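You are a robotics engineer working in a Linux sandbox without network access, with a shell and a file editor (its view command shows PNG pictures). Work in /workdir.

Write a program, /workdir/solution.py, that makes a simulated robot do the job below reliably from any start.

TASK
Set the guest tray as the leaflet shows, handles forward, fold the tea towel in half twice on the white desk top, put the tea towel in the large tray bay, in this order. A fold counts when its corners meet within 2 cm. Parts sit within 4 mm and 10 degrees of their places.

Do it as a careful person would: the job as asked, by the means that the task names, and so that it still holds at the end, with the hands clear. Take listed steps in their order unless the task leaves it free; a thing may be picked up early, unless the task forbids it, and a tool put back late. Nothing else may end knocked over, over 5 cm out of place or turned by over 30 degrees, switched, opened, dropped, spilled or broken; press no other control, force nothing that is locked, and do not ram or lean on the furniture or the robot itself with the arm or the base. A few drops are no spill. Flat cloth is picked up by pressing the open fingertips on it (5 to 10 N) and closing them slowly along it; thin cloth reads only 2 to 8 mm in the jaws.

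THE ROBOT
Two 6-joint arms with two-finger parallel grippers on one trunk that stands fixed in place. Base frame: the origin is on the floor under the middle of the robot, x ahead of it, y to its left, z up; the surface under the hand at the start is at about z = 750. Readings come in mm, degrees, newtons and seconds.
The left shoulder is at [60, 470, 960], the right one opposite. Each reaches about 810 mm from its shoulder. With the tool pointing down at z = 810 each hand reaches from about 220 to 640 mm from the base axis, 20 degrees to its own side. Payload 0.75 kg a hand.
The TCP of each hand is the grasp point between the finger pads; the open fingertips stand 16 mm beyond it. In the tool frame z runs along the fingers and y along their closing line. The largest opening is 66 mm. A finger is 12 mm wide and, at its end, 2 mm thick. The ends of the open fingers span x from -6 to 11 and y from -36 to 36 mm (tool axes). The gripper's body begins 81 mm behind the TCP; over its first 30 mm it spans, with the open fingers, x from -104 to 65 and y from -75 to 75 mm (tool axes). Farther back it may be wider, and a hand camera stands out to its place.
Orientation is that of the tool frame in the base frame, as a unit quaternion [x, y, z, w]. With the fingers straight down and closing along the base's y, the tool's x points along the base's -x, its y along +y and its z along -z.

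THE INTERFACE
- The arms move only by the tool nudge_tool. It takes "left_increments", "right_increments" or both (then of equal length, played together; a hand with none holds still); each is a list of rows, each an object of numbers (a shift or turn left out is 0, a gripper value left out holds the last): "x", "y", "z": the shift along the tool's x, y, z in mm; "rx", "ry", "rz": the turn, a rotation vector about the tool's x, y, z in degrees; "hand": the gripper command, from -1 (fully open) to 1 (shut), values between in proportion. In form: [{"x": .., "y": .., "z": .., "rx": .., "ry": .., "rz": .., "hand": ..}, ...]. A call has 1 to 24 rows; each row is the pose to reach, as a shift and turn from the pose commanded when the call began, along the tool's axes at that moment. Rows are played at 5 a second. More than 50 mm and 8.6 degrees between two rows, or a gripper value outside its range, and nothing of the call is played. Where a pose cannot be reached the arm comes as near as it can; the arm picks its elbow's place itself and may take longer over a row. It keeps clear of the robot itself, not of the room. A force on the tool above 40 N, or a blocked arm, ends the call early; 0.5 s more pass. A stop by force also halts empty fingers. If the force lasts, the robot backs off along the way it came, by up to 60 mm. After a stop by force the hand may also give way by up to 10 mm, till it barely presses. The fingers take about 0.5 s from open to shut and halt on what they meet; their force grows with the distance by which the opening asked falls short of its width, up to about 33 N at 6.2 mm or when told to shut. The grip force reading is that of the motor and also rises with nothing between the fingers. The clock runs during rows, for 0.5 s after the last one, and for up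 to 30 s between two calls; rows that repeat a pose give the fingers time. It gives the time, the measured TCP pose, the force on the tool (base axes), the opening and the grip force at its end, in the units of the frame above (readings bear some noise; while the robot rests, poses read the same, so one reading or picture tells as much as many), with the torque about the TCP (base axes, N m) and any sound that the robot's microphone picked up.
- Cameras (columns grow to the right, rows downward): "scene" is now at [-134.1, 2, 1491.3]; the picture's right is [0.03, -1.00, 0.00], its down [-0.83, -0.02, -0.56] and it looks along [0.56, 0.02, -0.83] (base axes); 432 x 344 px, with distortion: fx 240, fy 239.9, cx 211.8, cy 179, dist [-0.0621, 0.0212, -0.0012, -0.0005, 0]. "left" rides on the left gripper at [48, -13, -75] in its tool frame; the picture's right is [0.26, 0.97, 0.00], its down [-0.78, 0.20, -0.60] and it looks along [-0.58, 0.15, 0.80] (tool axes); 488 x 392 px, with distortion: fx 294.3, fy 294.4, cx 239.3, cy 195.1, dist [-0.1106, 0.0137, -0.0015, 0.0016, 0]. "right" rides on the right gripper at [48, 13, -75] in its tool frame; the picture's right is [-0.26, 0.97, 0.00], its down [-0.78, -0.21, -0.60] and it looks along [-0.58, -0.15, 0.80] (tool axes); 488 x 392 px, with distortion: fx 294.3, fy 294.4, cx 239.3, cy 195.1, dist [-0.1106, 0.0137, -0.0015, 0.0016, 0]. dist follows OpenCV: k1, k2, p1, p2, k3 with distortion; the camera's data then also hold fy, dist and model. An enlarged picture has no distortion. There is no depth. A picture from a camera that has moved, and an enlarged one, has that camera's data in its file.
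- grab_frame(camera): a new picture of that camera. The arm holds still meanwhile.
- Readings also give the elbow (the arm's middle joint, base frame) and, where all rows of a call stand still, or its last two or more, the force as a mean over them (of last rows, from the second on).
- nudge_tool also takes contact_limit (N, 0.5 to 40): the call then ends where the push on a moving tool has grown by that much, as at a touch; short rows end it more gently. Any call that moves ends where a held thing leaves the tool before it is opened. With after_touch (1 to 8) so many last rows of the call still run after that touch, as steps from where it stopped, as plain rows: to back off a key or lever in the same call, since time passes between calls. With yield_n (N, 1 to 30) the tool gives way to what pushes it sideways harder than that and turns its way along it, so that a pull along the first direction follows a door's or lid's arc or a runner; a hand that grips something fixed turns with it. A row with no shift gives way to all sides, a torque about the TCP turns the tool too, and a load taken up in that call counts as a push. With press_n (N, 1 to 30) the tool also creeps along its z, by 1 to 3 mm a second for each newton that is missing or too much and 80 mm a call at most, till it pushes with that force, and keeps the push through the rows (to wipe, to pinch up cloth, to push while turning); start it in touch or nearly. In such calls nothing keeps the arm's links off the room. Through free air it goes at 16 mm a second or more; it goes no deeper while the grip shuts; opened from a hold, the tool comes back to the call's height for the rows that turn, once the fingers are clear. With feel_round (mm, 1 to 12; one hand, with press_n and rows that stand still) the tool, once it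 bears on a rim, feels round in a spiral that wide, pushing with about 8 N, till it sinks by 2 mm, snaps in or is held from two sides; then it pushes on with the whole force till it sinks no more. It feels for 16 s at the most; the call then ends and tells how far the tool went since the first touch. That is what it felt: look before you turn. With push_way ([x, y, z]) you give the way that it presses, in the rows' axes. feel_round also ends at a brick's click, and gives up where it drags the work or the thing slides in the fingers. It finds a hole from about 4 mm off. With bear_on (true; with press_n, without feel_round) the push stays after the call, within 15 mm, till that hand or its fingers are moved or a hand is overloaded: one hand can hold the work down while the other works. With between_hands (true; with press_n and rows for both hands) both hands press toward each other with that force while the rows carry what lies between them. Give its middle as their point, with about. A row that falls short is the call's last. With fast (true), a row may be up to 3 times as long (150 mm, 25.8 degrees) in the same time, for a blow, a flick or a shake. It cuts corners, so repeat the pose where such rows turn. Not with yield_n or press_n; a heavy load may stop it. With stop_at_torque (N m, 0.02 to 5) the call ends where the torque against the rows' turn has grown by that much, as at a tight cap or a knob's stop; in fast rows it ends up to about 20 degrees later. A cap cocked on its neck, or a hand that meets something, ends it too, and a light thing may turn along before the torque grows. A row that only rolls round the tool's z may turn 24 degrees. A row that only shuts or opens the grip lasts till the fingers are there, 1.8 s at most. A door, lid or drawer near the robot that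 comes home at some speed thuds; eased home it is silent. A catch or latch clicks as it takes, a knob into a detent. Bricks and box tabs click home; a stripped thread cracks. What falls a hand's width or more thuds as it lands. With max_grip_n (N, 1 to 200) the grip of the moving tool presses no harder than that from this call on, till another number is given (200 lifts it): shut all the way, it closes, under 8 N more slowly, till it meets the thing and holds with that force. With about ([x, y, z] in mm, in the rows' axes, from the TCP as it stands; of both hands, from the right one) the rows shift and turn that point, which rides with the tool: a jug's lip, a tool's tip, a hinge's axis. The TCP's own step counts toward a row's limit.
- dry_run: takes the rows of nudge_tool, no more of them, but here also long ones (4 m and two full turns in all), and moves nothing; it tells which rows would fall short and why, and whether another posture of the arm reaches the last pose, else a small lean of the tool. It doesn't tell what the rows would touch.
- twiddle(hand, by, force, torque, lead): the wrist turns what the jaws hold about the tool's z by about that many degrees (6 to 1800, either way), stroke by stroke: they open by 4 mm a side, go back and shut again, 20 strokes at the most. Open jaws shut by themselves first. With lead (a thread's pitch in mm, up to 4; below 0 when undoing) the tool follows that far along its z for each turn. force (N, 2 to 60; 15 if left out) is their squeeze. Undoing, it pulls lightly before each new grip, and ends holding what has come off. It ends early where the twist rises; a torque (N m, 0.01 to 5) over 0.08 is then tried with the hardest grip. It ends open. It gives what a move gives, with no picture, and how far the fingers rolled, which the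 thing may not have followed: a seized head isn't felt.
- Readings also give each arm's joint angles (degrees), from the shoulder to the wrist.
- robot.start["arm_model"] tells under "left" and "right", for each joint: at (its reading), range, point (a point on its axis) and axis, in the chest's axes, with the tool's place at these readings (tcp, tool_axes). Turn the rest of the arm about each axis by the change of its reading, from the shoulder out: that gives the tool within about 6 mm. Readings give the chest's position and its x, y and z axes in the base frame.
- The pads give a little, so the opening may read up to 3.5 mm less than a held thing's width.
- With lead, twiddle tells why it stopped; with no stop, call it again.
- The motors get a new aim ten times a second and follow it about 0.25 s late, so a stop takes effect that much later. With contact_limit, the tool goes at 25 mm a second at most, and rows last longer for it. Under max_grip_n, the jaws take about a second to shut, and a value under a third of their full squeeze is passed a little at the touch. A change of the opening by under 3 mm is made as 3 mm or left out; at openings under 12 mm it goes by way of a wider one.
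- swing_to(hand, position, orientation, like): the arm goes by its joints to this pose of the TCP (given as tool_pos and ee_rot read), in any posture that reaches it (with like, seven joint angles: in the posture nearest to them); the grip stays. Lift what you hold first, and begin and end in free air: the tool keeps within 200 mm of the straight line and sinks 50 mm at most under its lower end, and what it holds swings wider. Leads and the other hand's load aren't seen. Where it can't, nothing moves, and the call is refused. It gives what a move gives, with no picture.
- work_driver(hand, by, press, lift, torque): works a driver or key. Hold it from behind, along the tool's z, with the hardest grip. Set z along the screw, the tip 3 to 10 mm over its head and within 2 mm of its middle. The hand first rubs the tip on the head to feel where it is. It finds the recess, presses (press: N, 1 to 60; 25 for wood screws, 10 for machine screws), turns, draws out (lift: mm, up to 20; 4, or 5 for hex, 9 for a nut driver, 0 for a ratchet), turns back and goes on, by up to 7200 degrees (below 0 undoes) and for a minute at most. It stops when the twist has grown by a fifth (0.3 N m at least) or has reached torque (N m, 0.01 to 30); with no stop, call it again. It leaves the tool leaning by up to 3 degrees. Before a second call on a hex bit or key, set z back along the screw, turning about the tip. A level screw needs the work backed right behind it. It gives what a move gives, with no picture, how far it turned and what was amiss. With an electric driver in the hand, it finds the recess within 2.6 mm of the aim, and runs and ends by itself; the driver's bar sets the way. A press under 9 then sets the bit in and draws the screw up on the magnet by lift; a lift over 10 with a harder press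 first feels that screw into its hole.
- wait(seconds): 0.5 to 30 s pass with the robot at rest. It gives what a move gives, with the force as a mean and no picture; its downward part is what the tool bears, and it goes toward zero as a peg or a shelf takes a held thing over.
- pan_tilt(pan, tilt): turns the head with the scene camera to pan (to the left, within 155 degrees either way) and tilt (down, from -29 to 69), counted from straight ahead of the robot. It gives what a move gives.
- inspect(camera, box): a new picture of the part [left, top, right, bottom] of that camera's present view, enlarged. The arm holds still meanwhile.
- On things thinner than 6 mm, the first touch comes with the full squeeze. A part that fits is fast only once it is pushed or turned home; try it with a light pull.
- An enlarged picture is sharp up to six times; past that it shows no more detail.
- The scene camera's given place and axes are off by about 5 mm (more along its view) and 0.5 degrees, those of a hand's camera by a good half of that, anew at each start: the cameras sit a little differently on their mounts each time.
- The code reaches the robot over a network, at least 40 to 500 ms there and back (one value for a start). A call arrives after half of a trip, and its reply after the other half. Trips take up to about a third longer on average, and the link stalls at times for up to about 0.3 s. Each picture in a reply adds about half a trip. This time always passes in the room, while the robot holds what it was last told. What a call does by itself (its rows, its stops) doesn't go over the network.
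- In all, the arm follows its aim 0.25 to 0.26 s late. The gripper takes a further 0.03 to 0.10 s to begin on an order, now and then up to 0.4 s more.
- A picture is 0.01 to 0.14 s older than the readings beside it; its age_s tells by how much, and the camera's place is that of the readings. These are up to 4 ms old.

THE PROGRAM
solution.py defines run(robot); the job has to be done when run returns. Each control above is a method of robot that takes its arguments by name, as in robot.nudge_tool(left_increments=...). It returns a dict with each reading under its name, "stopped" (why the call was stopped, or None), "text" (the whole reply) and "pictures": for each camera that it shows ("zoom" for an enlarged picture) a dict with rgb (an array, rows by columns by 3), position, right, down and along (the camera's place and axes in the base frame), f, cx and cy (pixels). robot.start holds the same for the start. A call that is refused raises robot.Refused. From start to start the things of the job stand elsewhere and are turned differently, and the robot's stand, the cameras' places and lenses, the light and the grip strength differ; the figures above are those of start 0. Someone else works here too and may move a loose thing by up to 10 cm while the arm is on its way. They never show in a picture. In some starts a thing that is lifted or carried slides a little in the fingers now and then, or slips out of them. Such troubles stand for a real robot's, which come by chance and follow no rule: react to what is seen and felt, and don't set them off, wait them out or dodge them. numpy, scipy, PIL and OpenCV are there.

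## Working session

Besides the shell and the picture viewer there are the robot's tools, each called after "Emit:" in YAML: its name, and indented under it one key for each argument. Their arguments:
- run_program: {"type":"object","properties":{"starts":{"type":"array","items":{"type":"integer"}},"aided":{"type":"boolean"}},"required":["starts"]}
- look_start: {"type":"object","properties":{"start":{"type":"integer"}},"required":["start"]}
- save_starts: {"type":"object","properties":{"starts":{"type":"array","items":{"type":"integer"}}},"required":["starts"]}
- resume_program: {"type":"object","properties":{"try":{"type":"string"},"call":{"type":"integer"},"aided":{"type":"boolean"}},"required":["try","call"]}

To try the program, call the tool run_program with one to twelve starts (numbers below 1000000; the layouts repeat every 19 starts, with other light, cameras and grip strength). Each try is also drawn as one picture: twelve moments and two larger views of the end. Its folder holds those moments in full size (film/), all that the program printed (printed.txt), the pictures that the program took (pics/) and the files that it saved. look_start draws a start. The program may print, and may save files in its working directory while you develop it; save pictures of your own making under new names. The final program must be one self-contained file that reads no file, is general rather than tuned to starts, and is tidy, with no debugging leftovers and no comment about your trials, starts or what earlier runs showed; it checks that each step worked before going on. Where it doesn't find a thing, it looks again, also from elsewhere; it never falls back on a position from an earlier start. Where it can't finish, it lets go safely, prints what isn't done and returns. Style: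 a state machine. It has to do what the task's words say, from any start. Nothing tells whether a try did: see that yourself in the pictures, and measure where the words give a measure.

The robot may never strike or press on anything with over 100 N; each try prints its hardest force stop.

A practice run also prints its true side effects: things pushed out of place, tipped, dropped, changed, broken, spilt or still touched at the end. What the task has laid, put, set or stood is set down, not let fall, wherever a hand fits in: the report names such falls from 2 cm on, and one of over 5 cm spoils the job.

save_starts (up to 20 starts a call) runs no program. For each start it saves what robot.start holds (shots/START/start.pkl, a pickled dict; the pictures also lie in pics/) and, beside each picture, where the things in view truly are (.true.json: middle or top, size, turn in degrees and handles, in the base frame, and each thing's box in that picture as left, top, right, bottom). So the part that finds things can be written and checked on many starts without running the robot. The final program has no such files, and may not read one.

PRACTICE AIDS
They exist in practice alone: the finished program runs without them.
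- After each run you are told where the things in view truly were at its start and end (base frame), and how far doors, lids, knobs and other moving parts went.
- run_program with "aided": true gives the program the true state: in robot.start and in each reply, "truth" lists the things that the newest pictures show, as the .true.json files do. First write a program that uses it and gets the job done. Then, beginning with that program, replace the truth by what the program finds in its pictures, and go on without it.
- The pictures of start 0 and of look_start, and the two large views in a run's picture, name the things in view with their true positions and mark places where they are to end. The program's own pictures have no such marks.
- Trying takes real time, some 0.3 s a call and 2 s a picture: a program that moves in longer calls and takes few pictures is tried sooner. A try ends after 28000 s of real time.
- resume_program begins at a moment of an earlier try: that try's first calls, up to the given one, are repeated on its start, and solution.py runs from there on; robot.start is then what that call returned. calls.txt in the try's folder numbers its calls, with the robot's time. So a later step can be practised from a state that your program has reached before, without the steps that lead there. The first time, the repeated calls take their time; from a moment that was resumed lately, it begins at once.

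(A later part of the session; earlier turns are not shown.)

```bash
cd /workdir; cat src/b_vision.py
```

```text
# ---------------------------------------------------------------- pictures

class Picture:
    """An image with its lens; `camera` is the best known pose of the camera that took it."""

    def __init__(self, name, data, arm=None):
        self.name = name
        self.rgb = cv2.GaussianBlur(data["rgb"].astype(np.float32), (0, 0), 0.7)
        self.light = cv2.GaussianBlur(self.rgb.mean(2), (0, 0), 4) + 15
        self.clear = np.ones(self.light.shape, np.float32)
        u, _, v = np.linalg.svd(np.array([data["right"], data["down"], data["along"]], float).T)
        self.given = self.camera = pose(data["position"], u @ v)
        self.focal = np.array([data["f"], data.get("fy", data["f"])])
        self.centre = np.array([data["cx"], data["cy"]])
        self.distortion = np.array(data.get("dist", np.zeros(5)), float)
        if arm:
            self.q, self.opening = arm.q, arm.opening
            self.given = inverse(chain(name, arm.q)[0]) @ self.given

    def project(self, points):
        """Pixels of points that are given in the camera's frame."""
        depth = np.maximum(points[..., 2], 1.0)
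        x, y = points[..., 0] / depth, points[..., 1] / depth
        r = np.minimum(x * x + y * y, 2.5)
        k1, k2, p1, p2, k3 = self.distortion
        gain = 1 + r * (k1 + r * (k2 + r * k3))
        bent = x * gain + 2 * p1 * x * y + p2 * (r + 2 * x * x), y * gain + p1 * (r + 2 * y * y) + 2 * p2 * x * y
        return np.stack(bent, -1) * self.focal + self.centre

    def pixels(self, points):
        return self.project(apply(inverse(self.camera), points))

    def shows(self, pixels):
        return sample(self.clear, pixels) > 0.99

    def plan(self, z, low, high, step):
        """The picture laid on the level z: grid points, their colours, and which of them it shows."""
        x, y = np.meshgrid(*(np.arange(a, b, step) for a, b in zip(low[:2], high[:2])), indexing="ij")
        points = np.stack([x, y, np.full_like(x, z, float)], -1)
        pixels = self.pixels(points)
        return points, sample(self.rgb, pixels), self.shows(pixels)


def sample(image, pixels):
    flat = pixels.reshape(-1, 2).astype(np.float32)
    padded = np.vstack([flat, np.zeros((1024 - len(flat) % 1024, 2), np.float32)]).reshape(-1, 1024, 2)
    values = cv2.remap(image, padded, None, cv2.INTER_LINEAR, borderMode=cv2.BORDER_CONSTANT)
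    return values.reshape(-1, *image.shape[2:])[:len(flat)].reshape(pixels.shape[:-1] + image.shape[2:])


def tint(rgb, colour):
    """How strongly pixels have one of the four colours: about 0 for none, 1 for fully."""
    r, g, b = np.moveaxis(rgb, -1, 0)
    excess = {"red": r - np.maximum(g, b) - abs(g - b), "yellow": np.minimum(r, g) - b - abs(r - g),
              "green": g - np.maximum(r, b), "blue": b - np.maximum(r, g)}[colour]
    return np.clip(excess / (r + g + b + 20) / 0.16 - 0.25, 0, 1)


# ------------------------------------------------------------------ things

COLOURS = ("red", "yellow", "green", "blue")
HUES = {"red": (1, -.5, -.5), "yellow": (.5, .5, -1), "green": (-.6, 1, -.4), "blue": (-.7, -.3, 1),
        "grey": (1 / 3, 1 / 3, 1 / 3), "band": (-.7, .4, -.4), "ridge": (0, 0, 0)}
SIZES = {"ring": (8.4, 31.1, 31.1), "holder": (40.0, 24.0, 29.7), "cup": (60.0, 21.4, 29.0)}  # height, radii
CUP_SEAT = 4.0
# Circles that show as edges: radius, height, how the wall must face the camera, contrast, its sign.
CIRCLES = {
    "ring": [(31.1, 8.4, (-1, -.03), "own", -1), (31.1, 0, (.05, 1), "own", -1),
             (26.6, 0, (-1, -.05), "own", 1), (26.6, 6.6, (.05, .7), "own", 1)],
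    "holder": [(29.7, 40, (-2, -.02), "own", -1), (29.7, 40, (.15, 2), "grey", -1),
               (26.4, 40, (-2, 2), "grey", 1), (24.0, 0, (.02, 2), "own", -1)],
    "cup": [(28.8, 60, (-2, 2), "ridge", 1),
            (24.8, 26.6, (.2, 2), "band", 1), (23.8, 19.2, (.2, 2), "band", -1)],
}
HANDLE = np.array([(34, 35.5), (38, 35.5), (42, 35), (46, 32.5), (47.7, 28), (47.2, 23), (45, 19), (41, 17)])
# A finger's corners in the tool frame, y counted from its inner face; and pairs of them that bound it in view.
FINGER = np.array([(7.18, 0, 16), (-1.77, -.06, 15.86), (-14.23, 3.32, -20), (7.88, 2.46, 16.19),
                   (14.44, 14.99, -15), (-28, 7, -60), (22, 33, -60), (22, 0, -60)], float)
FINGER_EDGES = ((0, 1), (1, 2), (3, 4))


class Thing:
    """A ring, holder or cup; `slots` are its foot's place and its tilt in the filter."""

    def __init__(self, kind, colour, slots):
        self.kind, self.colour, self.slots = kind, colour, slots
        self.height, self.foot_radius, self.top_radius = SIZES[kind]
        self.found = False
        self.squash = np.zeros(3)  # how far, and along which line, a grip presses the rim oval
        self.handle_votes = np.zeros(180)

    def __str__(self):
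        return f"{self.colour} {self.kind}"

    def handle(self):
        """Bearing of the handle, by the votes of the pictures so far."""
        votes = np.convolve(np.tile(self.handle_votes, 3), np.ones(3), "same")[180:360]
        near = np.argmax(votes) + np.arange(-6, 7)
        weights = np.maximum(votes[near % 180] - votes.max() / 3, 0) + 1e-9
        return wrap(2 * near @ weights / weights.sum())


class Edges:
    """Points on a body's visible edges: where they should show, and where they are found."""

    def __init__(self, picture, body, view, points, along, outward, contrasts, signs):
        pixels = picture.project(apply(view, points))
        tangents = unit(picture.project(apply(view, points + .1 * along)) - pixels)
        normals = tangents[:, ::-1] * [1, -1]
        normals *= np.sign(((picture.project(apply(view, points + .1 * outward)) - pixels) * normals).sum(1))[:, None]
        keep = apply(view, points)[:, 2] > 20
        keep &= (pixels > 4).all(1) & (pixels < np.array(picture.light.shape[::-1]) - 5).all(1)
        if body:
            keep &= picture.shows(pixels)
        self.picture, self.body = picture, body
        self.points, self.pixels, self.normals = points[keep], pixels[keep], normals[keep]
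        self.ridge = (np.array(contrasts) == "ridge")[keep]
        self.hues = (np.array([HUES[name] for name in contrasts]).reshape(-1, 3) * np.c_[signs])[keep]
        self.gap = np.where(self.ridge, max(1.6, picture.focal[0] / np.linalg.norm(view[:3, 3])), 1.0)[:, None]

    def response(self, pixels):
        """How well the picture has these edges at the given pixels (..., n, 2)."""
        outside, middle, inside = (sample(self.picture.rgb, pixels + k * self.gap * self.normals) for k in (1, 0, -1))
        ridge = (2 * middle - outside - inside).min(-1)
        strength = np.where(self.ridge, ridge, ((outside - inside) * self.hues).sum(-1))
        return strength / np.maximum(sample(self.picture.light, pixels), 15) * (outside.any(-1) & inside.any(-1))

    def scores(self, shifts):
        return np.tanh(self.response(self.pixels + shifts[:, None]) / .25).sum(1)

    def search(self, reach):
        """Find each edge within `reach` pixels across it."""
        offsets = np.arange(-reach, reach + .01, .5)
        found = self.response(self.pixels + offsets[:, None, None] * self.normals)
        peak = (found[1:-1] >= found[:-2]) & (found[1:-1] >= found[2:])
        best = np.argmax(found[1:-1] * peak * np.exp(-.5 * (offsets[1:-1, None] / reach) ** 2), 0)
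        each = np.arange(len(best))
        before, top, after = (found[best + k, each] for k in range(3))
        self.offsets = offsets[best + 1] + np.clip(.25 * (before - after) / np.minimum(before - 2 * top + after, -1e-6), -1, 1)
        self.found = self.pixels + self.offsets[:, None] * self.normals
        self.weights = np.where(peak[best, each] & (top > .04), np.minimum(top / .15, 1), 0)

    def support(self):
        return np.mean((self.weights > 0) & (abs(self.offsets) < 1.2))


def square_of_shifts(reach, step):
    line = np.arange(-reach, reach + .1, step)
    return np.stack(np.meshgrid(line, line), -1).reshape(-1, 2)


# ------------------------------------------------------------------- world

ARM_SPREAD = [3] * 6 + [.1] * 4 + [6] * 3 + [.7] * 3
MOUNT_SPREAD = [2.5, 2.5, 5, .3, .3, .3]
SCENE_SPREAD = [5, 5, 10, .5, .5, .5]
JITTER_SPREAD = [.3, .3, .3, .08, .08, .08]


class World:
    """One Kalman filter over the errors of arms and cameras and the places of all things."""

    def __init__(self):
        self.spread = np.zeros(0)
        self.jitter = self.claim(JITTER_SPREAD)
        self.mount = {"scene": self.claim(SCENE_SPREAD), **{side: self.claim(MOUNT_SPREAD) for side in SIDES}}
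        self.arm = {side: self.claim(ARM_SPREAD) for side in SIDES}
        self.rings, self.holders, self.cups = (
            [Thing(kind, colour if kind != "cup" else "white", self.claim([30] * 5)) for colour in COLOURS]
            for kind in ("ring", "holder", "cup"))
        self.things = self.rings + self.holders + self.cups
        self.x, self.covariance = np.zeros(len(self.spread)), np.diag(self.spread ** 2)

    def claim(self, spread):
        self.spread = np.r_[self.spread, spread]
        return np.arange(len(self.spread) - len(spread), len(self.spread))

    def reset(self, slots, value, spread):
        self.x[slots] = value
        self.covariance[slots] = self.covariance[:, slots] = 0
        self.covariance[slots, slots] = np.square(spread)

    def put(self, thing, foot, across, height, tilt=0.0, lean=(0, 0)):
        """Start a thing afresh at `foot`, doubting its place, height and tilt by so much."""
        self.reset(thing.slots, np.r_[foot, lean], [across, across, height, tilt + .02, tilt + .02])
        thing.found, thing.squash = True, np.zeros(3)

    def expect(self, thing, stand, across, height, tilt):
        """Start a thing afresh where it should now be, its handle along the x of `stand`."""
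        lean = turn_vector(spun(stand, -bearing(stand[:3, 0])))[:2]
        self.put(thing, stand[:3, 3], across, height, tilt, lean)
        thing.handle_votes[:] = 3.0 * (np.arange(180) == round(bearing(stand[:3, 0]) / 2) % 180)

    def loosen(self, thing, across, height, tilt):
        self.covariance[thing.slots, thing.slots] += np.square([across, across, height, tilt, tilt])

    def jog(self, things, shift):
        """Allow that these things have slid together, by about `shift` mm."""
        ways = np.zeros((len(self.x), 3))
        for thing in things:
            middle = np.mean([self.foot(other) for other in things], 0)
            ways[thing.slots[:2]] = np.c_[np.eye(2), np.cross(UP, self.foot(thing) - middle)[:2] / 250]
        self.covariance += shift ** 2 * ways @ ways.T

    def cup_in(self, holder):
        """The cup that sits in a holder, if one does."""
        for cup in self.cups:
            off = self.top(cup) - self.foot(holder) - (CUP_SEAT + cup.height) * UP
            if cup.found and holder.found and np.linalg.norm(off[:2]) < 8 and off[2] < 5:
                return cup
        return None

    def stand(self, thing):
        """Pose of a thing's foot, with x toward its handle."""
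        return spun(self.pose(thing), thing.handle())

    def pose(self, thing, x=None):
        return small_pose(np.r_[(self.x if x is None else x)[thing.slots], 0])

    def foot(self, thing):
        return self.x[thing.slots[:3]].copy()

    def top(self, thing):
        return apply(self.pose(thing), thing.height * UP)

    def frames(self, picture, x):
        """Poses of the tool that bears the camera (if any) and of the camera."""
        mounted = picture.given @ small_pose(x[self.mount[picture.name]])
        if picture.name == "scene":
            return None, mounted @ small_pose(x[self.jitter] / 8)
        tool = true_pose(picture.name, picture.q, x[self.arm[picture.name]]) @ small_pose(x[self.jitter])
        return tool, tool @ mounted

    def aim(self, picture):
        """Give a picture the present estimate of its camera, and blank out the fingers in it."""
        tool, picture.camera = self.frames(picture, self.x)
        if tool is not None:
            mask = np.zeros(picture.light.shape, np.uint8)
            for side in (1, -1):
                corners = (FINGER + [0, picture.opening / 2, 0]) * [1, side, 1]
                outline = np.vstack([corners + (corners[0] - corners) * t for t in (0, .3, .6)])
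                cv2.fillConvexPoly(mask, cv2.convexHull(picture.pixels(apply(tool, outline)).astype(np.int32)), 1)
            picture.clear = 1 - cv2.dilate(mask, np.ones((11, 11), np.uint8)).astype(np.float32)

    def overlaps(self, points, eye, thing, behind=False):
        """Which points the thing hides from the eye (with `behind`, also those that it backs)."""
        levels = np.linspace(0, 1, 7)
        centres = apply(self.pose(thing), np.outer(levels * thing.height, UP))
        share = (centres[:, 2] - points[..., 2:]) / (eye[2] - points[..., 2:])
        crossing = points[..., None, :2] + share[..., None] * (eye - points)[..., None, :2]
        radii = thing.foot_radius + (thing.top_radius - thing.foot_radius) * levels + 1.5
        return ((np.linalg.norm(crossing - centres[:, :2], axis=-1) < radii) & (behind | (share > 0))).any(-1)

    def hidden(self, points, eye, but):
        hidden = np.zeros(points.shape[:-1], bool)
        for other in self.holders + self.cups:
            if other.found and other is not but:
                hidden |= self.overlaps(points, eye, other)
        return hidden

    def edges(self, picture, thing, x, frames, count=48):
        """The edges of a thing (of the fingers, for None) as they should show with the estimate x."""
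        tool, camera = frames
        parts = []
        if thing is None:
            view = inverse(camera) @ tool
            for side in (1, -1):
                corners = (FINGER + [0, picture.opening / 2, 0]) * [1, side, 1]
                for a, b in FINGER_EDGES:
                    parts += [(point, corners[b] - corners[a], point - corners[:5].mean(0), "grey", 1)
                              for point in np.linspace(corners[a], corners[b], 8)[1:-1]]
        else:
            body = self.pose(thing, x)
            view, outward = inverse(camera) @ body, heading((np.arange(count) + .5) * 360 / count)
            walls = outward - UP * (thing.top_radius - thing.foot_radius) / thing.height * .8
            dent = np.outer(outward @ unit(thing.squash), thing.squash) / thing.top_radius
            for radius, height, (least, most), contrast, sign in CIRCLES[thing.kind]:
                points = radius * (outward - dent) + height * UP
                facing = (unit(inverse(view)[:3, 3] - points) * walls).sum(1)
                seen = (least < facing) & (facing < most) & ~self.hidden(apply(body, points), camera[:3, 3], thing)
                parts += [(point, (-out[1], out[0], 0), out, thing.colour if contrast == "own" else contrast, sign)
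                          for point, out in zip(points[seen], outward[seen])]
        vectors = (np.array([part[k] for part in parts], float).reshape(-1, 3) for k in range(3))
        return Edges(picture, thing, view, *vectors, [part[3] for part in parts], [part[4] for part in parts])

    def misfit(self, picture, edges, x):
        tool, camera = self.frames(picture, x)
        view = inverse(camera)
        points = np.vstack([apply(view @ (self.pose(e.body, x) if e.body else tool), e.points) for e in edges])
        return ((picture.project(points) - np.vstack([e.found for e in edges]))
                * np.vstack([e.normals for e in edges])).sum(1)

    def fit(self, picture, bodies, x, reaches):
        """Fit the estimate to the edges in a picture; gives it, its information, and the last edges."""
        prior = information = np.linalg.inv(self.covariance)
        for reach in reaches:
            frames = self.frames(picture, x)
            edges = [e for e in (self.edges(picture, body, x, frames) for body in bodies) if len(e.points) >= 12]
            if not edges:
                break
            for e in edges:
                e.search(reach if e.body else min(reach, 3))
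            slots = np.concatenate([self.jitter, self.mount[picture.name], self.arm.get(picture.name, []),
                                    *(e.body.slots for e in edges if e.body)]).astype(int)
            misfit = self.misfit(picture, edges, x)
            slopes = np.zeros((len(misfit), len(x)))
            for slot in slots:
                slopes[:, slot] = (self.misfit(picture, edges, x + .01 * (np.arange(len(x)) == slot)) - misfit) / .01
            trust, step = np.concatenate([e.weights for e in edges]) ** 2, np.zeros(len(x))
            for _ in range(4):
                weights = trust / (1 + ((misfit + slopes @ step) / (reach / 4)) ** 2)
                information = prior + slopes.T @ (slopes * weights[:, None])
                step = np.linalg.solve(information, prior @ (self.x - x) - slopes.T @ (weights * misfit))
            x = x + step
        return x, information, edges

    def swivel(self, picture, things, reach):
        """A first estimate for a picture whose camera may look `reach` pixels aside."""
        shifts, best = square_of_shifts(reach, 2), (-1, self.x)
        tool, camera = self.frames(picture, self.x)
        for roll in (-5, 0, 5) if reach > 20 else (0,):
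            rolled = camera @ pose(rotation=turn([0, 0, roll]))
            scores = sum(self.edges(picture, thing, self.x, (tool, rolled), 20).scores(shifts) for thing in things)
            if scores.max() > best[0]:
                across, down = np.degrees(shifts[np.argmax(scores)] / picture.focal / 1.1)
                change = rolled @ pose(rotation=turn([down, -across, 0])) @ inverse(camera)
                local, x = inverse(tool) @ change @ tool, self.x.copy()
                x[self.jitter] = np.r_[local[:3, 3], turn_vector(local)]
                best = scores.max(), x
        return best[1]

    def seat_camera(self, pictures):
        """Find how a hand's camera sits on its mount, from the fingers in some of its pictures."""
        shifts, scores = np.mgrid[-9:9:.7, -9:9:.7, -17:17:1.].reshape(3, -1).T, 0
        for picture in pictures:
            tool, camera = frames = self.frames(picture, self.x)
            edges = self.edges(picture, None, self.x, frames)
            pixels = picture.project(apply(inverse(camera) @ tool, edges.points) - shifts[:, None])
            scores += np.tanh(edges.response(pixels) / .25).sum(1)
        self.reset(self.mount[pictures[0].name][:3], shifts[np.argmax(scores)], [.6, .6, 1])

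    def slide(self, picture, thing, reach):
        """Shift a thing on its level to where the picture shows it best; gives that fit, 0 to 1."""
        edges = self.edges(picture, thing, self.x, self.frames(picture, self.x), 32)
        if len(edges.points) < 10:
            return 0.0
        top = self.top(thing)
        slopes = picture.pixels(top + np.eye(3)[:2]) - picture.pixels(top)
        shifts = square_of_shifts(reach, max(reach / 24, 1 / abs(slopes).max()))
        best = shifts[np.argmax(edges.scores(shifts @ slopes))]
        self.x[thing.slots[:2]] += best
        fits = np.tanh(edges.response(edges.pixels + best @ slopes) / .25)
        return min(fits[kind].mean() for kind in (edges.ridge, ~edges.ridge) if kind.any())

    def track(self, picture, thing, reach):
        """Bring the estimate of a thing that may have shifted by `reach` mm near to what a picture shows."""
        self.slide(picture, thing, reach)
        self.x[thing.slots] = self.fit(picture, [thing], self.x, (12, 8, 5))[0][thing.slots]

    def learn(self, picture, things=None, doubt=0):
        """Update the filter with a picture; gives the things that it confirms, and those that it misses."""
        things = [thing for thing in things or self.things if thing.found]
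        self.reset(self.jitter, 0, JITTER_SPREAD)
        self.aim(picture)
        on_hand = picture.name in SIDES
        fingers = [None] if on_hand and picture.opening > 64 else []
        x = self.swivel(picture, things, doubt) if doubt and on_hand else self.x
        x, _, edges = self.fit(picture, things + fingers, x, (12, 9, 6, 4, 3, 2)[on_hand:] if doubt else (6, 4, 2))
        missed = [e.body for e in edges if e.body and e.support() < 0.5]
        seen = [e.body for e in edges if e.body and e.body not in missed]
        if seen:
            self.x, information, _ = self.fit(picture, seen + fingers, x, (2,))
            self.covariance = np.linalg.inv(information)
            self.aim(picture)
        for thing in seen:
            if thing.kind == "holder":
                self.vote_on_handle(picture, thing)
        return seen, missed

    def vote_on_handle(self, picture, holder):
        loops = heading(np.arange(0, 360, 2))[:, None] * HANDLE[:, :1] + UP * HANDLE[:, 1:]
        points, eye = apply(self.pose(holder), loops), picture.camera[:3, 3]
        pixels = picture.pixels(points)
        telling = picture.shows(pixels) & ~self.hidden(points, eye, holder)
        for same_colour in (holder, self.rings[self.holders.index(holder)]):
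            telling &= ~self.overlaps(points, eye, same_colour, True)
        votes = ((tint(sample(picture.rgb, pixels), holder.colour) - .25) * telling).sum(1)
        if telling[(np.argmax(votes) + np.arange(-6, 7)) % 180].any(1).all():
            holder.handle_votes += votes

    def candidates(self, picture, thing, low, high, level, count):
        """Likely feet of things like this one within a box, by matching their top from above."""
        points, rgb, shown = picture.plan(level + thing.height, low, high, 1.5)
        radius = np.linalg.norm(square_of_shifts(39, 1.5), axis=1).reshape(53, 53)

        def band(inner, outer):
            inside = (inner <= radius) & (radius < outer)
            return inside / inside.sum()

        if thing.kind == "cup":
            feature = np.log(rgb.min(-1) + 20)
            feature = np.clip(feature - cv2.GaussianBlur(feature, (0, 0), 1.5), -.02, .06) * shown
            kernel = band(27.6, 29.6) - band(24, 26.5)
        elif thing.kind == "holder":
            feature, kernel = tint(rgb, thing.colour), band(0, 29) - band(31, 37)
        else:
            feature, kernel = tint(rgb, thing.colour), band(26.5, 31) - band(0, 22)
        match = cv2.filter2D(feature, -1, kernel, borderType=cv2.BORDER_CONSTANT)
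        peaks = (match >= cv2.dilate(match, np.ones((15, 15), np.uint8))) & (match > 0) & shown
        return (points[peaks] - thing.height * UP)[np.argsort(-match[peaks])[:count]]

    def spot(self, picture, thing, low, high, level, height_doubt):
        """Look for a thing within a box of a picture; says whether it is there."""
        self.aim(picture)
        others = [other for other in self.things
                  if other.found and other is not thing and (other.kind == "ring") == (thing.kind == "ring")]
        feet = [foot for foot in self.candidates(picture, thing, low, high, level, 10 if thing.kind == "cup" else 3)
                if not any(9 * (other.kind != thing.kind) <= np.linalg.norm((foot - self.foot(other))[:2]) < 45
                           for other in others)]
        for leans in (np.zeros((1, 3)), 10 * heading(np.arange(0, 360, 45)))[:1 if thing.kind == "ring" else 2]:
            rated = [(0.0, None)]
            for foot, lean in ((foot, lean) for foot in feet for lean in leans):
                self.put(thing, foot + thing.height * (UP - turn(lean)[:, 2]), 8, height_doubt, 0, lean[:2])
                rated.append((self.slide(picture, thing, 6 + np.linalg.norm(lean)), self.x[thing.slots]))
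            score, place = max(rated, key=lambda pair: pair[0])
            if score > 0.3:
                self.put(thing, place[:3], 20, height_doubt, 4 * leans.any(), place[3:])
                thing.handle_votes[:] = 0
                return True
        thing.found = False
        return False
```

```bash
cd /workdir; for r in $(ls runs | cut -d_ -f1 | sort -u); do n=$(ls -d runs/${r}_* | wc -l); h=$(cat runs/${r}_*/dbg.txt 2>/dev/null | grep -c "in hand rim"); [ $h -gt 0 ] && echo "$r tries $n hops $((h/2))"; done; grep -H "left the tool\|slipped" runs/*/printed.txt | grep -v "flap\|fold\|middle\|bay" | cut -c1-200; grep -H "left the tool" runs/0[34]*/printed.txt | cut -d: -f2 | sort | uniq -c
```

```text
023 tries 2 hops 15
026 tries 12 hops 110
028 tries 8 hops 104
038 tries 10 hops 122
runs/023_start0/printed.txt:trouble the white cup slipped out of the fingers
runs/023_start0/printed.txt:trouble the white cup slipped out of the fingers
runs/038_start471/printed.txt:g: the right arm was stopped: stopped in row 6 (right hand): the held thing left the tool; the comma
      1 g
      2 lay_far_flap
      4 move_to_bay
```

```bash
cd /workdir && ls && wc -l src/*.py && cat src/f_cloth.py
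```

```text
an1.py
an10.py
an11.py
an12.py
an13.py
an14.py
an2.py
an20.py
an21.py
an22.py
an23.py
an24.py
an3.py
an30.py
an31.py
an32.py
an33.py
an34.py
an35.py
an36.py
an37.py
an38.py
an39.py
an4.py
an40.py
an41.py
an42.py
an5.py
an6.py
an7.py
an8.py
an9.py
cl.py
cl2.py
cl3.py
cl4.py
cl5.py
cl6.py
cmp.py
cmp2.py
cmp3.py
cmp4.py
dev0.py
dev1.py
dump1.py
e1.py
e10.py
e11.py
e12.py
e13.py
e14.py
e15.py
e2.py
e3.py
e4.py
e40.py
e41.py
e42.py
e43.py
e44.py
e45.py
e5.py
e6.py
e7.py
e8.py
e9.py
ed.py
hand.py
kin.py
last.sh
mk.sh
mock.py
mont.py
names.py
off1.py
off10.py
off11.py
off12.py
off13.py
off14.py
off2.py
off3.py
off4.py
off5.py
off6.py
off7.py
off8.py
off9.py
offplan.py
offs.py
p1.py
p2.py
p3.py
p4.py
p5.py
pics
plan.py
replay.py
runs
sheet.py
shots
show.sh
smoke.py
smoke2.py
smoke3.py
solution.py
src
src_v1
start0
sv.py
sv2.py
sv3.py
sv4.py
sv5.py
sv6.py
sv7.py
sv8.py
t1.py
tile.py
tv.py
tv2.py
tv3.py
tv4.py
v
vis0.py
vis1.py
  292 src/a_base.py
  433 src/b_vision.py
  233 src/c_cell.py
  189 src/d_parts.py
  132 src/e_sight.py
  290 src/f_cloth.py
  159 src/g_job.py
 1728 total


# ---------------------------------------------------------- handling the towel

TIPS = np.array([2.7, 0.0, 16.0])
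TOWEL_BOX = box_corners((200, 100), (790, 650), DESK + 10)
NARROW_GRIPPER = gripper_points(34)
PINCH_FORCE = 7
TWO_PLIES = (2.65, 5.2)  # what the jaws read on a double edge
# Carrying an edge over: radius of its arc, how far in from the arc and how high it peaks, and its slack.
MIDDLE_ARC = (128, 0, 154, -10)
MIDDLE_SHIFT = 14
FLAP_ARCS = {1: (132, 35, 150, -12), -1: (135, 35, 150, 8)}
# Where the fingertips end, from the spot that the cloth in them is to cover: along, to the left, up.
MIDDLE_AIM = (-2, -16, 7)
FLAP_AIMS = {1: (-5, -16, 15), -1: (8, 3, 15)}
BRUSH = 8.5
END_PINCH = (64, 44, -3)  # in from the open side, opening, outer finger in from the end
END_LIFT, END_BULGE, END_SHORT, END_DROP = 262, 17, 18, 13
BAY_LIFT = 105
CUFF_LANES = ((100, -25), (50, 10), (90, 0))  # in from the open side, and bearing
TOP_BODY = patch((55, 175), (-125, -12))
CUFF_FIT = .82
TOP_AIM = (6, -5)
BAY_PINCH = 53
CREASE_TO_END = 188


class ClothHand:
    """The moves of a hand that works cloth with its fingertips."""

    def __init__(self, cell, arm):
        self.cell, self.arm = cell, arm

    def tips(self):
        return apply(self.arm.tool(), TIPS)

    def yaw(self):
        return bearing(self.arm.tool()[:3, 1]) - 90

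    def reach(self, point, yaw, toward=None, tilt=np.zeros(3)):
        """Pose with the fingertips on a point, leaning toward a bearing no more than the arm and the wall need."""
        toward = bearing(point - SHOULDER[self.arm.side]) if toward is None else toward
        upright = turn(np.cross(tilt, UP)) @ tool_pose(point, yaw, 0)[:3, :3]
        front = max(self.cell.wall() - 14, point[0] + 22)
        for lean in sorted(range(-20, 60), key=abs):
            rotation = turn(-lean * heading(toward + 90)) @ upright
            tool = raised(pose(point - rotation @ TIPS, rotation), 4.6 * abs(rotation[2, 0]) + abs(rotation[2, 1]))
            q = self.arm.solve(tool)
            clear = apply(tool, NARROW_GRIPPER)[:, 0].max() < front
            if q is not None and q[2] > 34 and self.arm.margin(tool) > 0 and clear:
                return tool
        raise Trouble("a place on the towel is out of reach")

    def flat_reach(self, point, yaw):
        """Like `reach`, with both fingertips at one height."""
        facing_out = abs(wrap(yaw - bearing(point - SHOULDER[self.arm.side]))) < 90
        return self.reach(point, yaw, yaw if facing_out else yaw + 180)

    def push_way(self):
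        """The way to press, in the tool's axes, so that the soft arm bears straight down."""
        arm = self.arm
        slopes = np.array([apply(arm.tool(arm.q + .1 * step), TIPS) - self.tips() for step in np.eye(6)])
        give = slopes.T @ (np.array([.15, .15, .125, .5, .5, .5]) * slopes[:, 2])
        return (-unit(give) @ arm.tool()[:3, :3]).tolist()

    def press(self, tool, opening, force):
        """Come down on the cloth with open fingers."""
        arm = self.arm
        self.cell.travel(arm, raised(tool, 35))
        arm.jaws(opening, opening, max_grip_n=200)
        arm.line(raised(tool, 8))
        arm.line(raised(tool, 1.5), 6)
        arm.settle(apply(tool, TIPS) + 1.5 * UP, TIPS, 1.5, 1)
        arm.jaws(*[opening] * 8, press_n=force, push_way=self.push_way())

    def pinch(self, point, height, yaw, opening, drift=0.0):
        self.press(self.flat_reach(point * LEVEL + (DESK + height) * UP, yaw), opening, PINCH_FORCE)
        try:
            self.gather(drift)
        except Slip:
            self.gather(drift)
        self.check_hold()

    def gather(self, drift):
        """Close the fingers slowly along the cloth; with a drift of a half, one of them stays where it is."""
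        openings = np.linspace(self.arm.opening, 0, round(self.arm.opening / 4) + 1)
        self.arm.jaws(*openings, 0, 0, drift=drift, press_n=PINCH_FORCE, push_way=self.push_way())

    def check_hold(self):
        if self.arm.opening < .6:
            raise Trouble("the fingers hold no cloth")

    def lead(self, tools, speed=14.0, **options):
        """Lead the fingertips on a smooth path through these poses."""
        tools = [self.arm.tool()] + tools
        first = tools[0][:3, :3]
        knots = np.array([np.r_[apply(tool, TIPS), turn_vector(tool[:3, :3] @ first.T)] for tool in tools])
        marks = np.r_[0, np.cumsum(np.linalg.norm(np.diff(knots, axis=0), axis=1) + .01)]
        path = PchipInterpolator(marks / marks[-1], knots)

        def tool_at(t):
            rotation = turn(path(t)[3:]) @ first
            return pose(path(t)[:3] - rotation @ TIPS, rotation)

        self.arm.follow(tool_at, speed, **options)

    def carry(self, tools, speed=14.0):
        self.lead(tools, speed)
        self.check_hold()

    def lift(self, height):
        tool = raised(self.arm.tool(), height)
        self.lead([tool if self.arm.ease(tool) > 8 else self.reach(self.tips() + height * UP, self.yaw())], 10)

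    def release(self):
        self.arm.jaws(16, 32, 32)
        self.lift(35)

    def arc(self, start, start_yaw, end, end_yaw, way, arc):
        """Poses that take a pinched edge over a crease that lies across `way`; the second is the peak."""
        radius, peak_in, height, slack = arc
        crease = end * LEVEL + DESK * UP - radius * way
        back = (start - crease) @ way
        aside, turning = (start - crease) * LEVEL - back * way, wrap(start_yaw - end_yaw)
        stations = (((back + peak_in) / 2, .57 * height + 4, .75), (peak_in, height + 6, .5),
                    (.574 * (radius + slack), .819 * (radius + slack) + 4, .28),
                    (.883 * (radius + slack), .47 * (radius + slack) + 4, .1), (radius, end[2] - DESK, 0))
        return [self.reach(crease + out * way + up * UP + share * aside, end_yaw + share * turning)
                for out, up, share in stations]

    def sweep(self, point, way, opening, lean, back, ahead, height):
        """Slip the hindmost fingertip under a cuff that lies toward `back` of a point, and turn it over."""
        yaw = bearing(way) - 90

        def station(out, up):
            tool = self.reach(point * LEVEL + (out + opening / 2) * way + (DESK + up) * UP, yaw, tilt=lean * way)
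            tip = apply(tool, [(x, -np.sign(tool[:3, 1] @ way) * opening / 2, 16) for x in (-1.8, 7.5)])
            return pose(tool[:3, 3] + (point + out * way - tip.mean(0)) * LEVEL + (DESK + up - tip[:, 2].min()) * UP, tool[:3, :3])

        if self.tips()[2] > DESK + 100:
            self.cell.travel(self.arm, station(-back, height + 35))
        self.arm.jaws(*np.linspace(self.arm.opening, opening, 4)[1:], opening)
        self.lead([station(-back, height + 22), station(-back, height + 2)], 7)
        self.lead([station(-back / 2, height), station(0, height + 1), station(ahead / 2, height + 8),
                   station(ahead + 5, height + 16), station(ahead + 10, height + 45)], 6)


class Towel:
    """Folds the towel with the left hand: lengthwise by its middle and its two flaps, then across."""

    def __init__(self, cell):
        self.cell, self.hand = cell, ClothHand(cell, cell.arms["left"])
        self.outline = self.shape = self.flat = None

    def look(self, box=TOWEL_BOX):
        return Sight(self.cell.zoom(box))

    def survey(self):
        """See how the towel lies, with both arms out of the way; None once it has reached the tray."""
        self.cell.make_way()
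        self.outline = self.look(box_corners((200, -200), (790, 650), DESK + 10)).outline()
        if self.outline[:, 1].mean() < self.cell.tray()[1, 3] + TRAY_HALF[1]:
            return None
        self.shape = Shape(self.look(box_corners(self.outline.min(0) - 30, self.outline.max(0) + 30, DESK + 10)))
        if self.shape.measures(TOWEL_LENGTH, TOWEL_WIDTH, 22):
            self.flat = self.shape
        return self.shape

    def lies_in_bay(self):
        """Whether all of the towel shows within the large bay."""
        return (abs(apply(inverse(self.cell.tray()), self.outline)[:, :2] + [RINGS_TO_BAY - 10, 0]) < [108, 145]).all()

    def wanted_shift(self):
        """How far the flat towel should be drawn forward and to the left, to lie clear of the robot and the tray."""
        tray_side = self.cell.tray()[1, 3] + TRAY_HALF[1]
        ahead = max(278 - self.shape.point(self.shape.length - TOWEL_LENGTH + 4, 0)[0], 0)
        return np.array([ahead, np.clip(tray_side + 30 - self.outline[:, 1].min(), 0, .6 * ahead), 0])

    def slide(self):
        """Draw the flat towel forward by its far end, under the open fingertips."""
        hand, shape, shift = self.hand, self.shape, self.wanted_shift()
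        start = shape.point(shape.length - 35, shape.width / 2 - .5 * wrap(bearing(shift) - shape.bearing))
        hand.press(hand.flat_reach(start - 2 * UP, shape.bearing), 66, 3)
        hand.lead([hand.flat_reach(hand.tips() + shift, shape.bearing)], 6, press_n=3, push_way=hand.push_way())
        hand.lift(35)

    def carry_middle(self, attempt):
        """Carry the middle of the right edge onto the left edge; the two ends trail as flaps."""
        hand, shape = self.hand, self.shape
        middle = shape.length / 2 + MIDDLE_SHIFT
        pattern = shape.sight.pattern(shape.frame, np.vstack([patch((-12, 200), (-70, 12), 5), patch((200, 300), (-30, 12), 5)]))
        hand.pinch(shape.point(middle, shape.right_edge(middle) - 8), 1, shape.bearing, 24 + 4 * attempt)
        start, yaw, frame = hand.tips(), hand.yaw(), shape.frame
        aim = np.array(MIDDLE_AIM) + (apply(inverse(frame), start)[0], 0, 0)
        for stations in (slice(2), slice(2, None)):
            frame, fit = self.look().match(pattern, frame)
            if fit < .65 and hand.tips()[2] < DESK + 20:
                raise Trouble("the towel is not where it was")
            hand.carry(hand.arc(start, yaw, apply(frame, aim), bearing(frame[:3, 0]), frame[:3, 1], MIDDLE_ARC)[stations])
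        hand.release()

    def lay_flap(self, way, attempt):
        """Lay the corner of the near (-1) or far (1) flap on the corner below it."""
        hand, shape, opening = self.hand, self.shape, 25 + way + 2 * attempt
        corner, inward = shape.flap(way)
        self.cell.travel(hand.arm, raised(hand.flat_reach(corner + 10 * heading(inward) - 22 * heading(inward - 90), inward - 90), 55))
        hand.arm.jaws(40, 40)
        seen, halving, fit = Sight(self.cell.photo(hand.arm)).corner(corner, inward, 12)
        if fit > .7:
            corner, inward = seen, halving
        hand.pinch(corner + (opening / 2 - 2) * heading(inward), 1, inward - 90, opening)
        end = apply(shape.frame, np.array(FLAP_AIMS[way]) + (shape.length * (way > 0), 0, 0))
        stations = hand.arc(hand.tips(), inward - 90, end, shape.bearing - 42 * way, shape.left, FLAP_ARCS[way])
        hand.carry(stations[:2])
        hand.carry(stations[2:])
        if way > 0:
            outward = heading(hand.yaw() + 90)
            hand.sweep(hand.tips() + 14 * outward, outward, 32, 0, 30, 10, BRUSH)
        else:
            hand.release()

    def fold_across(self, attempt):
        """Lay the near end of the strip on its far end, and lay it again while the picture shows it off."""
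        hand, shape = self.hand, self.shape
        across, opening, inset = END_PINCH
        opening, yaw = opening + (0, -2, 4, 8)[attempt], shape.bearing - 90
        near, far = shape.near_end(across), self.flat.length + 3
        pattern = shape.sight.pattern(shape.frame, patch((far - 70, far + 16), (-170, 16), 5))
        hand.pinch(shape.point(near + inset + opening / 2, across), 3, yaw, opening)
        start = hand.tips() * LEVEL + DESK * UP
        if hand.arm.opening > TWO_PLIES[0]:
            hand.carry([hand.reach(start + 10 * shape.along + 80 * UP, yaw)], 10)
        if not TWO_PLIES[0] < hand.arm.opening < TWO_PLIES[1]:
            hand.lead([hand.reach(start - .15 * (hand.tips()[2] - DESK) * shape.along + 8 * UP, yaw)], 8)
            raise Trouble("the fingers did not get both plies")
        taken, aside = near + inset + opening, 0
        lift = []
        for again in range(3):
            hand.carry(lift + [hand.reach(start + 25 * shape.along + (END_LIFT - taken) * UP, yaw)], 10)
            corner = self.look().match(pattern, shape.frame, (-150, 30), 32, 10)[0] @ pose((far, 0, 0))
            end, along = apply(corner, (END_SHORT - taken, aside - across, END_DROP)), corner[:3, 0]
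            rise = hand.tips() - end + 27 * UP
            descent = [hand.reach(end + share * rise + END_BULGE * np.sin(np.pi * share ** .8) * (.75 * along + .66 * UP), bearing(along) - 90)
                       for share in (.7, .45, .2, 0)]
            hand.carry(descent, 10)
            ahead, left, _ = self.top_miss(corner)
            if again == 2 or abs(ahead) < 10 and abs(left) < 8:
                break
            taken, aside, lift = taken + .8 * ahead, aside - .8 * left, descent[2::-1]
        hand.sweep(hand.tips(), along, 66, 8, 33, 40, 9)

    def top_miss(self, corner):
        """How far the corner of the ply on top lies from where it should: roughly by the crease, finely by the stripes."""
        sight, flat, goal = self.look(), self.flat, corner @ pose((*TOP_AIM, 10), turn([0, 180, 0]))
        rough = np.clip(2 * (sight.near_edge(corner) + CREASE_TO_END), -16, 40)
        seen, fit = sight.match(flat.sight.pattern(flat.frame, TOP_BODY), goal, (-rough - 24, -rough + 24), 24, 8)
        return (seen - goal)[:3, 3] @ corner[:3, :3] * (fit > .7)

    def has_cuff(self):
        """Whether some of the packet's far end fails to show the ply that should lie on top."""
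        shape, flat = self.shape, self.flat
        frame = raised(shape.frame, 10) @ pose((shape.length - 10, 0, 0), turn([0, 180, 0]))
        frame, _ = shape.sight.match(flat.sight.pattern(flat.frame, TOP_BODY), frame, (-24, 24), 16, 6)
        ends = (flat.sight.pattern(flat.frame, patch((6, 56), lane, 3)) for lane in ((-66, -6), (-130, -75)))
        return min(shape.sight.match(end, frame, (-8, 8), 8, 4)[1] for end in ends) < CUFF_FIT

    def open_cuff(self, attempt):
        shape, (across, slant) = self.shape, CUFF_LANES[attempt]
        self.hand.sweep(shape.point(shape.length - 50, across), heading(max(shape.bearing + slant, -28)), 0, 20, 45, 45, 9)

    def move_to_bay(self, attempt):
        """Lead the packet by its crease over the tray's rim, and lay it in the large bay."""
        hand, shape, tray = self.hand, self.shape, self.cell.tray()
        across, opening, way = shape.width / 2, min(BAY_PINCH + 4 * attempt, 66), -tray[:3, 1]
        yaw, last = shape.bearing - 90, bearing(tray[:3, 0])
        hand.pinch(shape.point(shape.near_end(across) + opening / 2 - 5, across), 7, yaw, opening, .46)
        start = hand.tips()
        rim, end = apply(tray, [(-RINGS_TO_BAY - 15, 190, 0), (-RINGS_TO_BAY, -66, 0)])

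        def station(point, height, share):
            return hand.reach(point * LEVEL + (DESK + height) * UP, yaw + share * (last - yaw))

        hand.carry([station(start, BAY_LIFT / 2, 0), station(start + 10 * way, BAY_LIFT, .05)], 8)
        hand.carry([station(np.array([rim[0], .6 * start[1] + .4 * rim[1], 0]), BAY_LIFT, .6), station(rim, BAY_LIFT, 1)], 8)
        hand.carry([station(end - 58 * way, BAY_LIFT, 1)], 8)
        hand.carry([station(end - 26 * way, .55 * BAY_LIFT, 1), station(end, 16, 1)], 8)
        self.cell.touch_tray(1)
        hand.arm.jaws(10, 20, 20)
        hand.arm.line(hand.arm.tool() @ pose((0, 0, -45)), 8)
```

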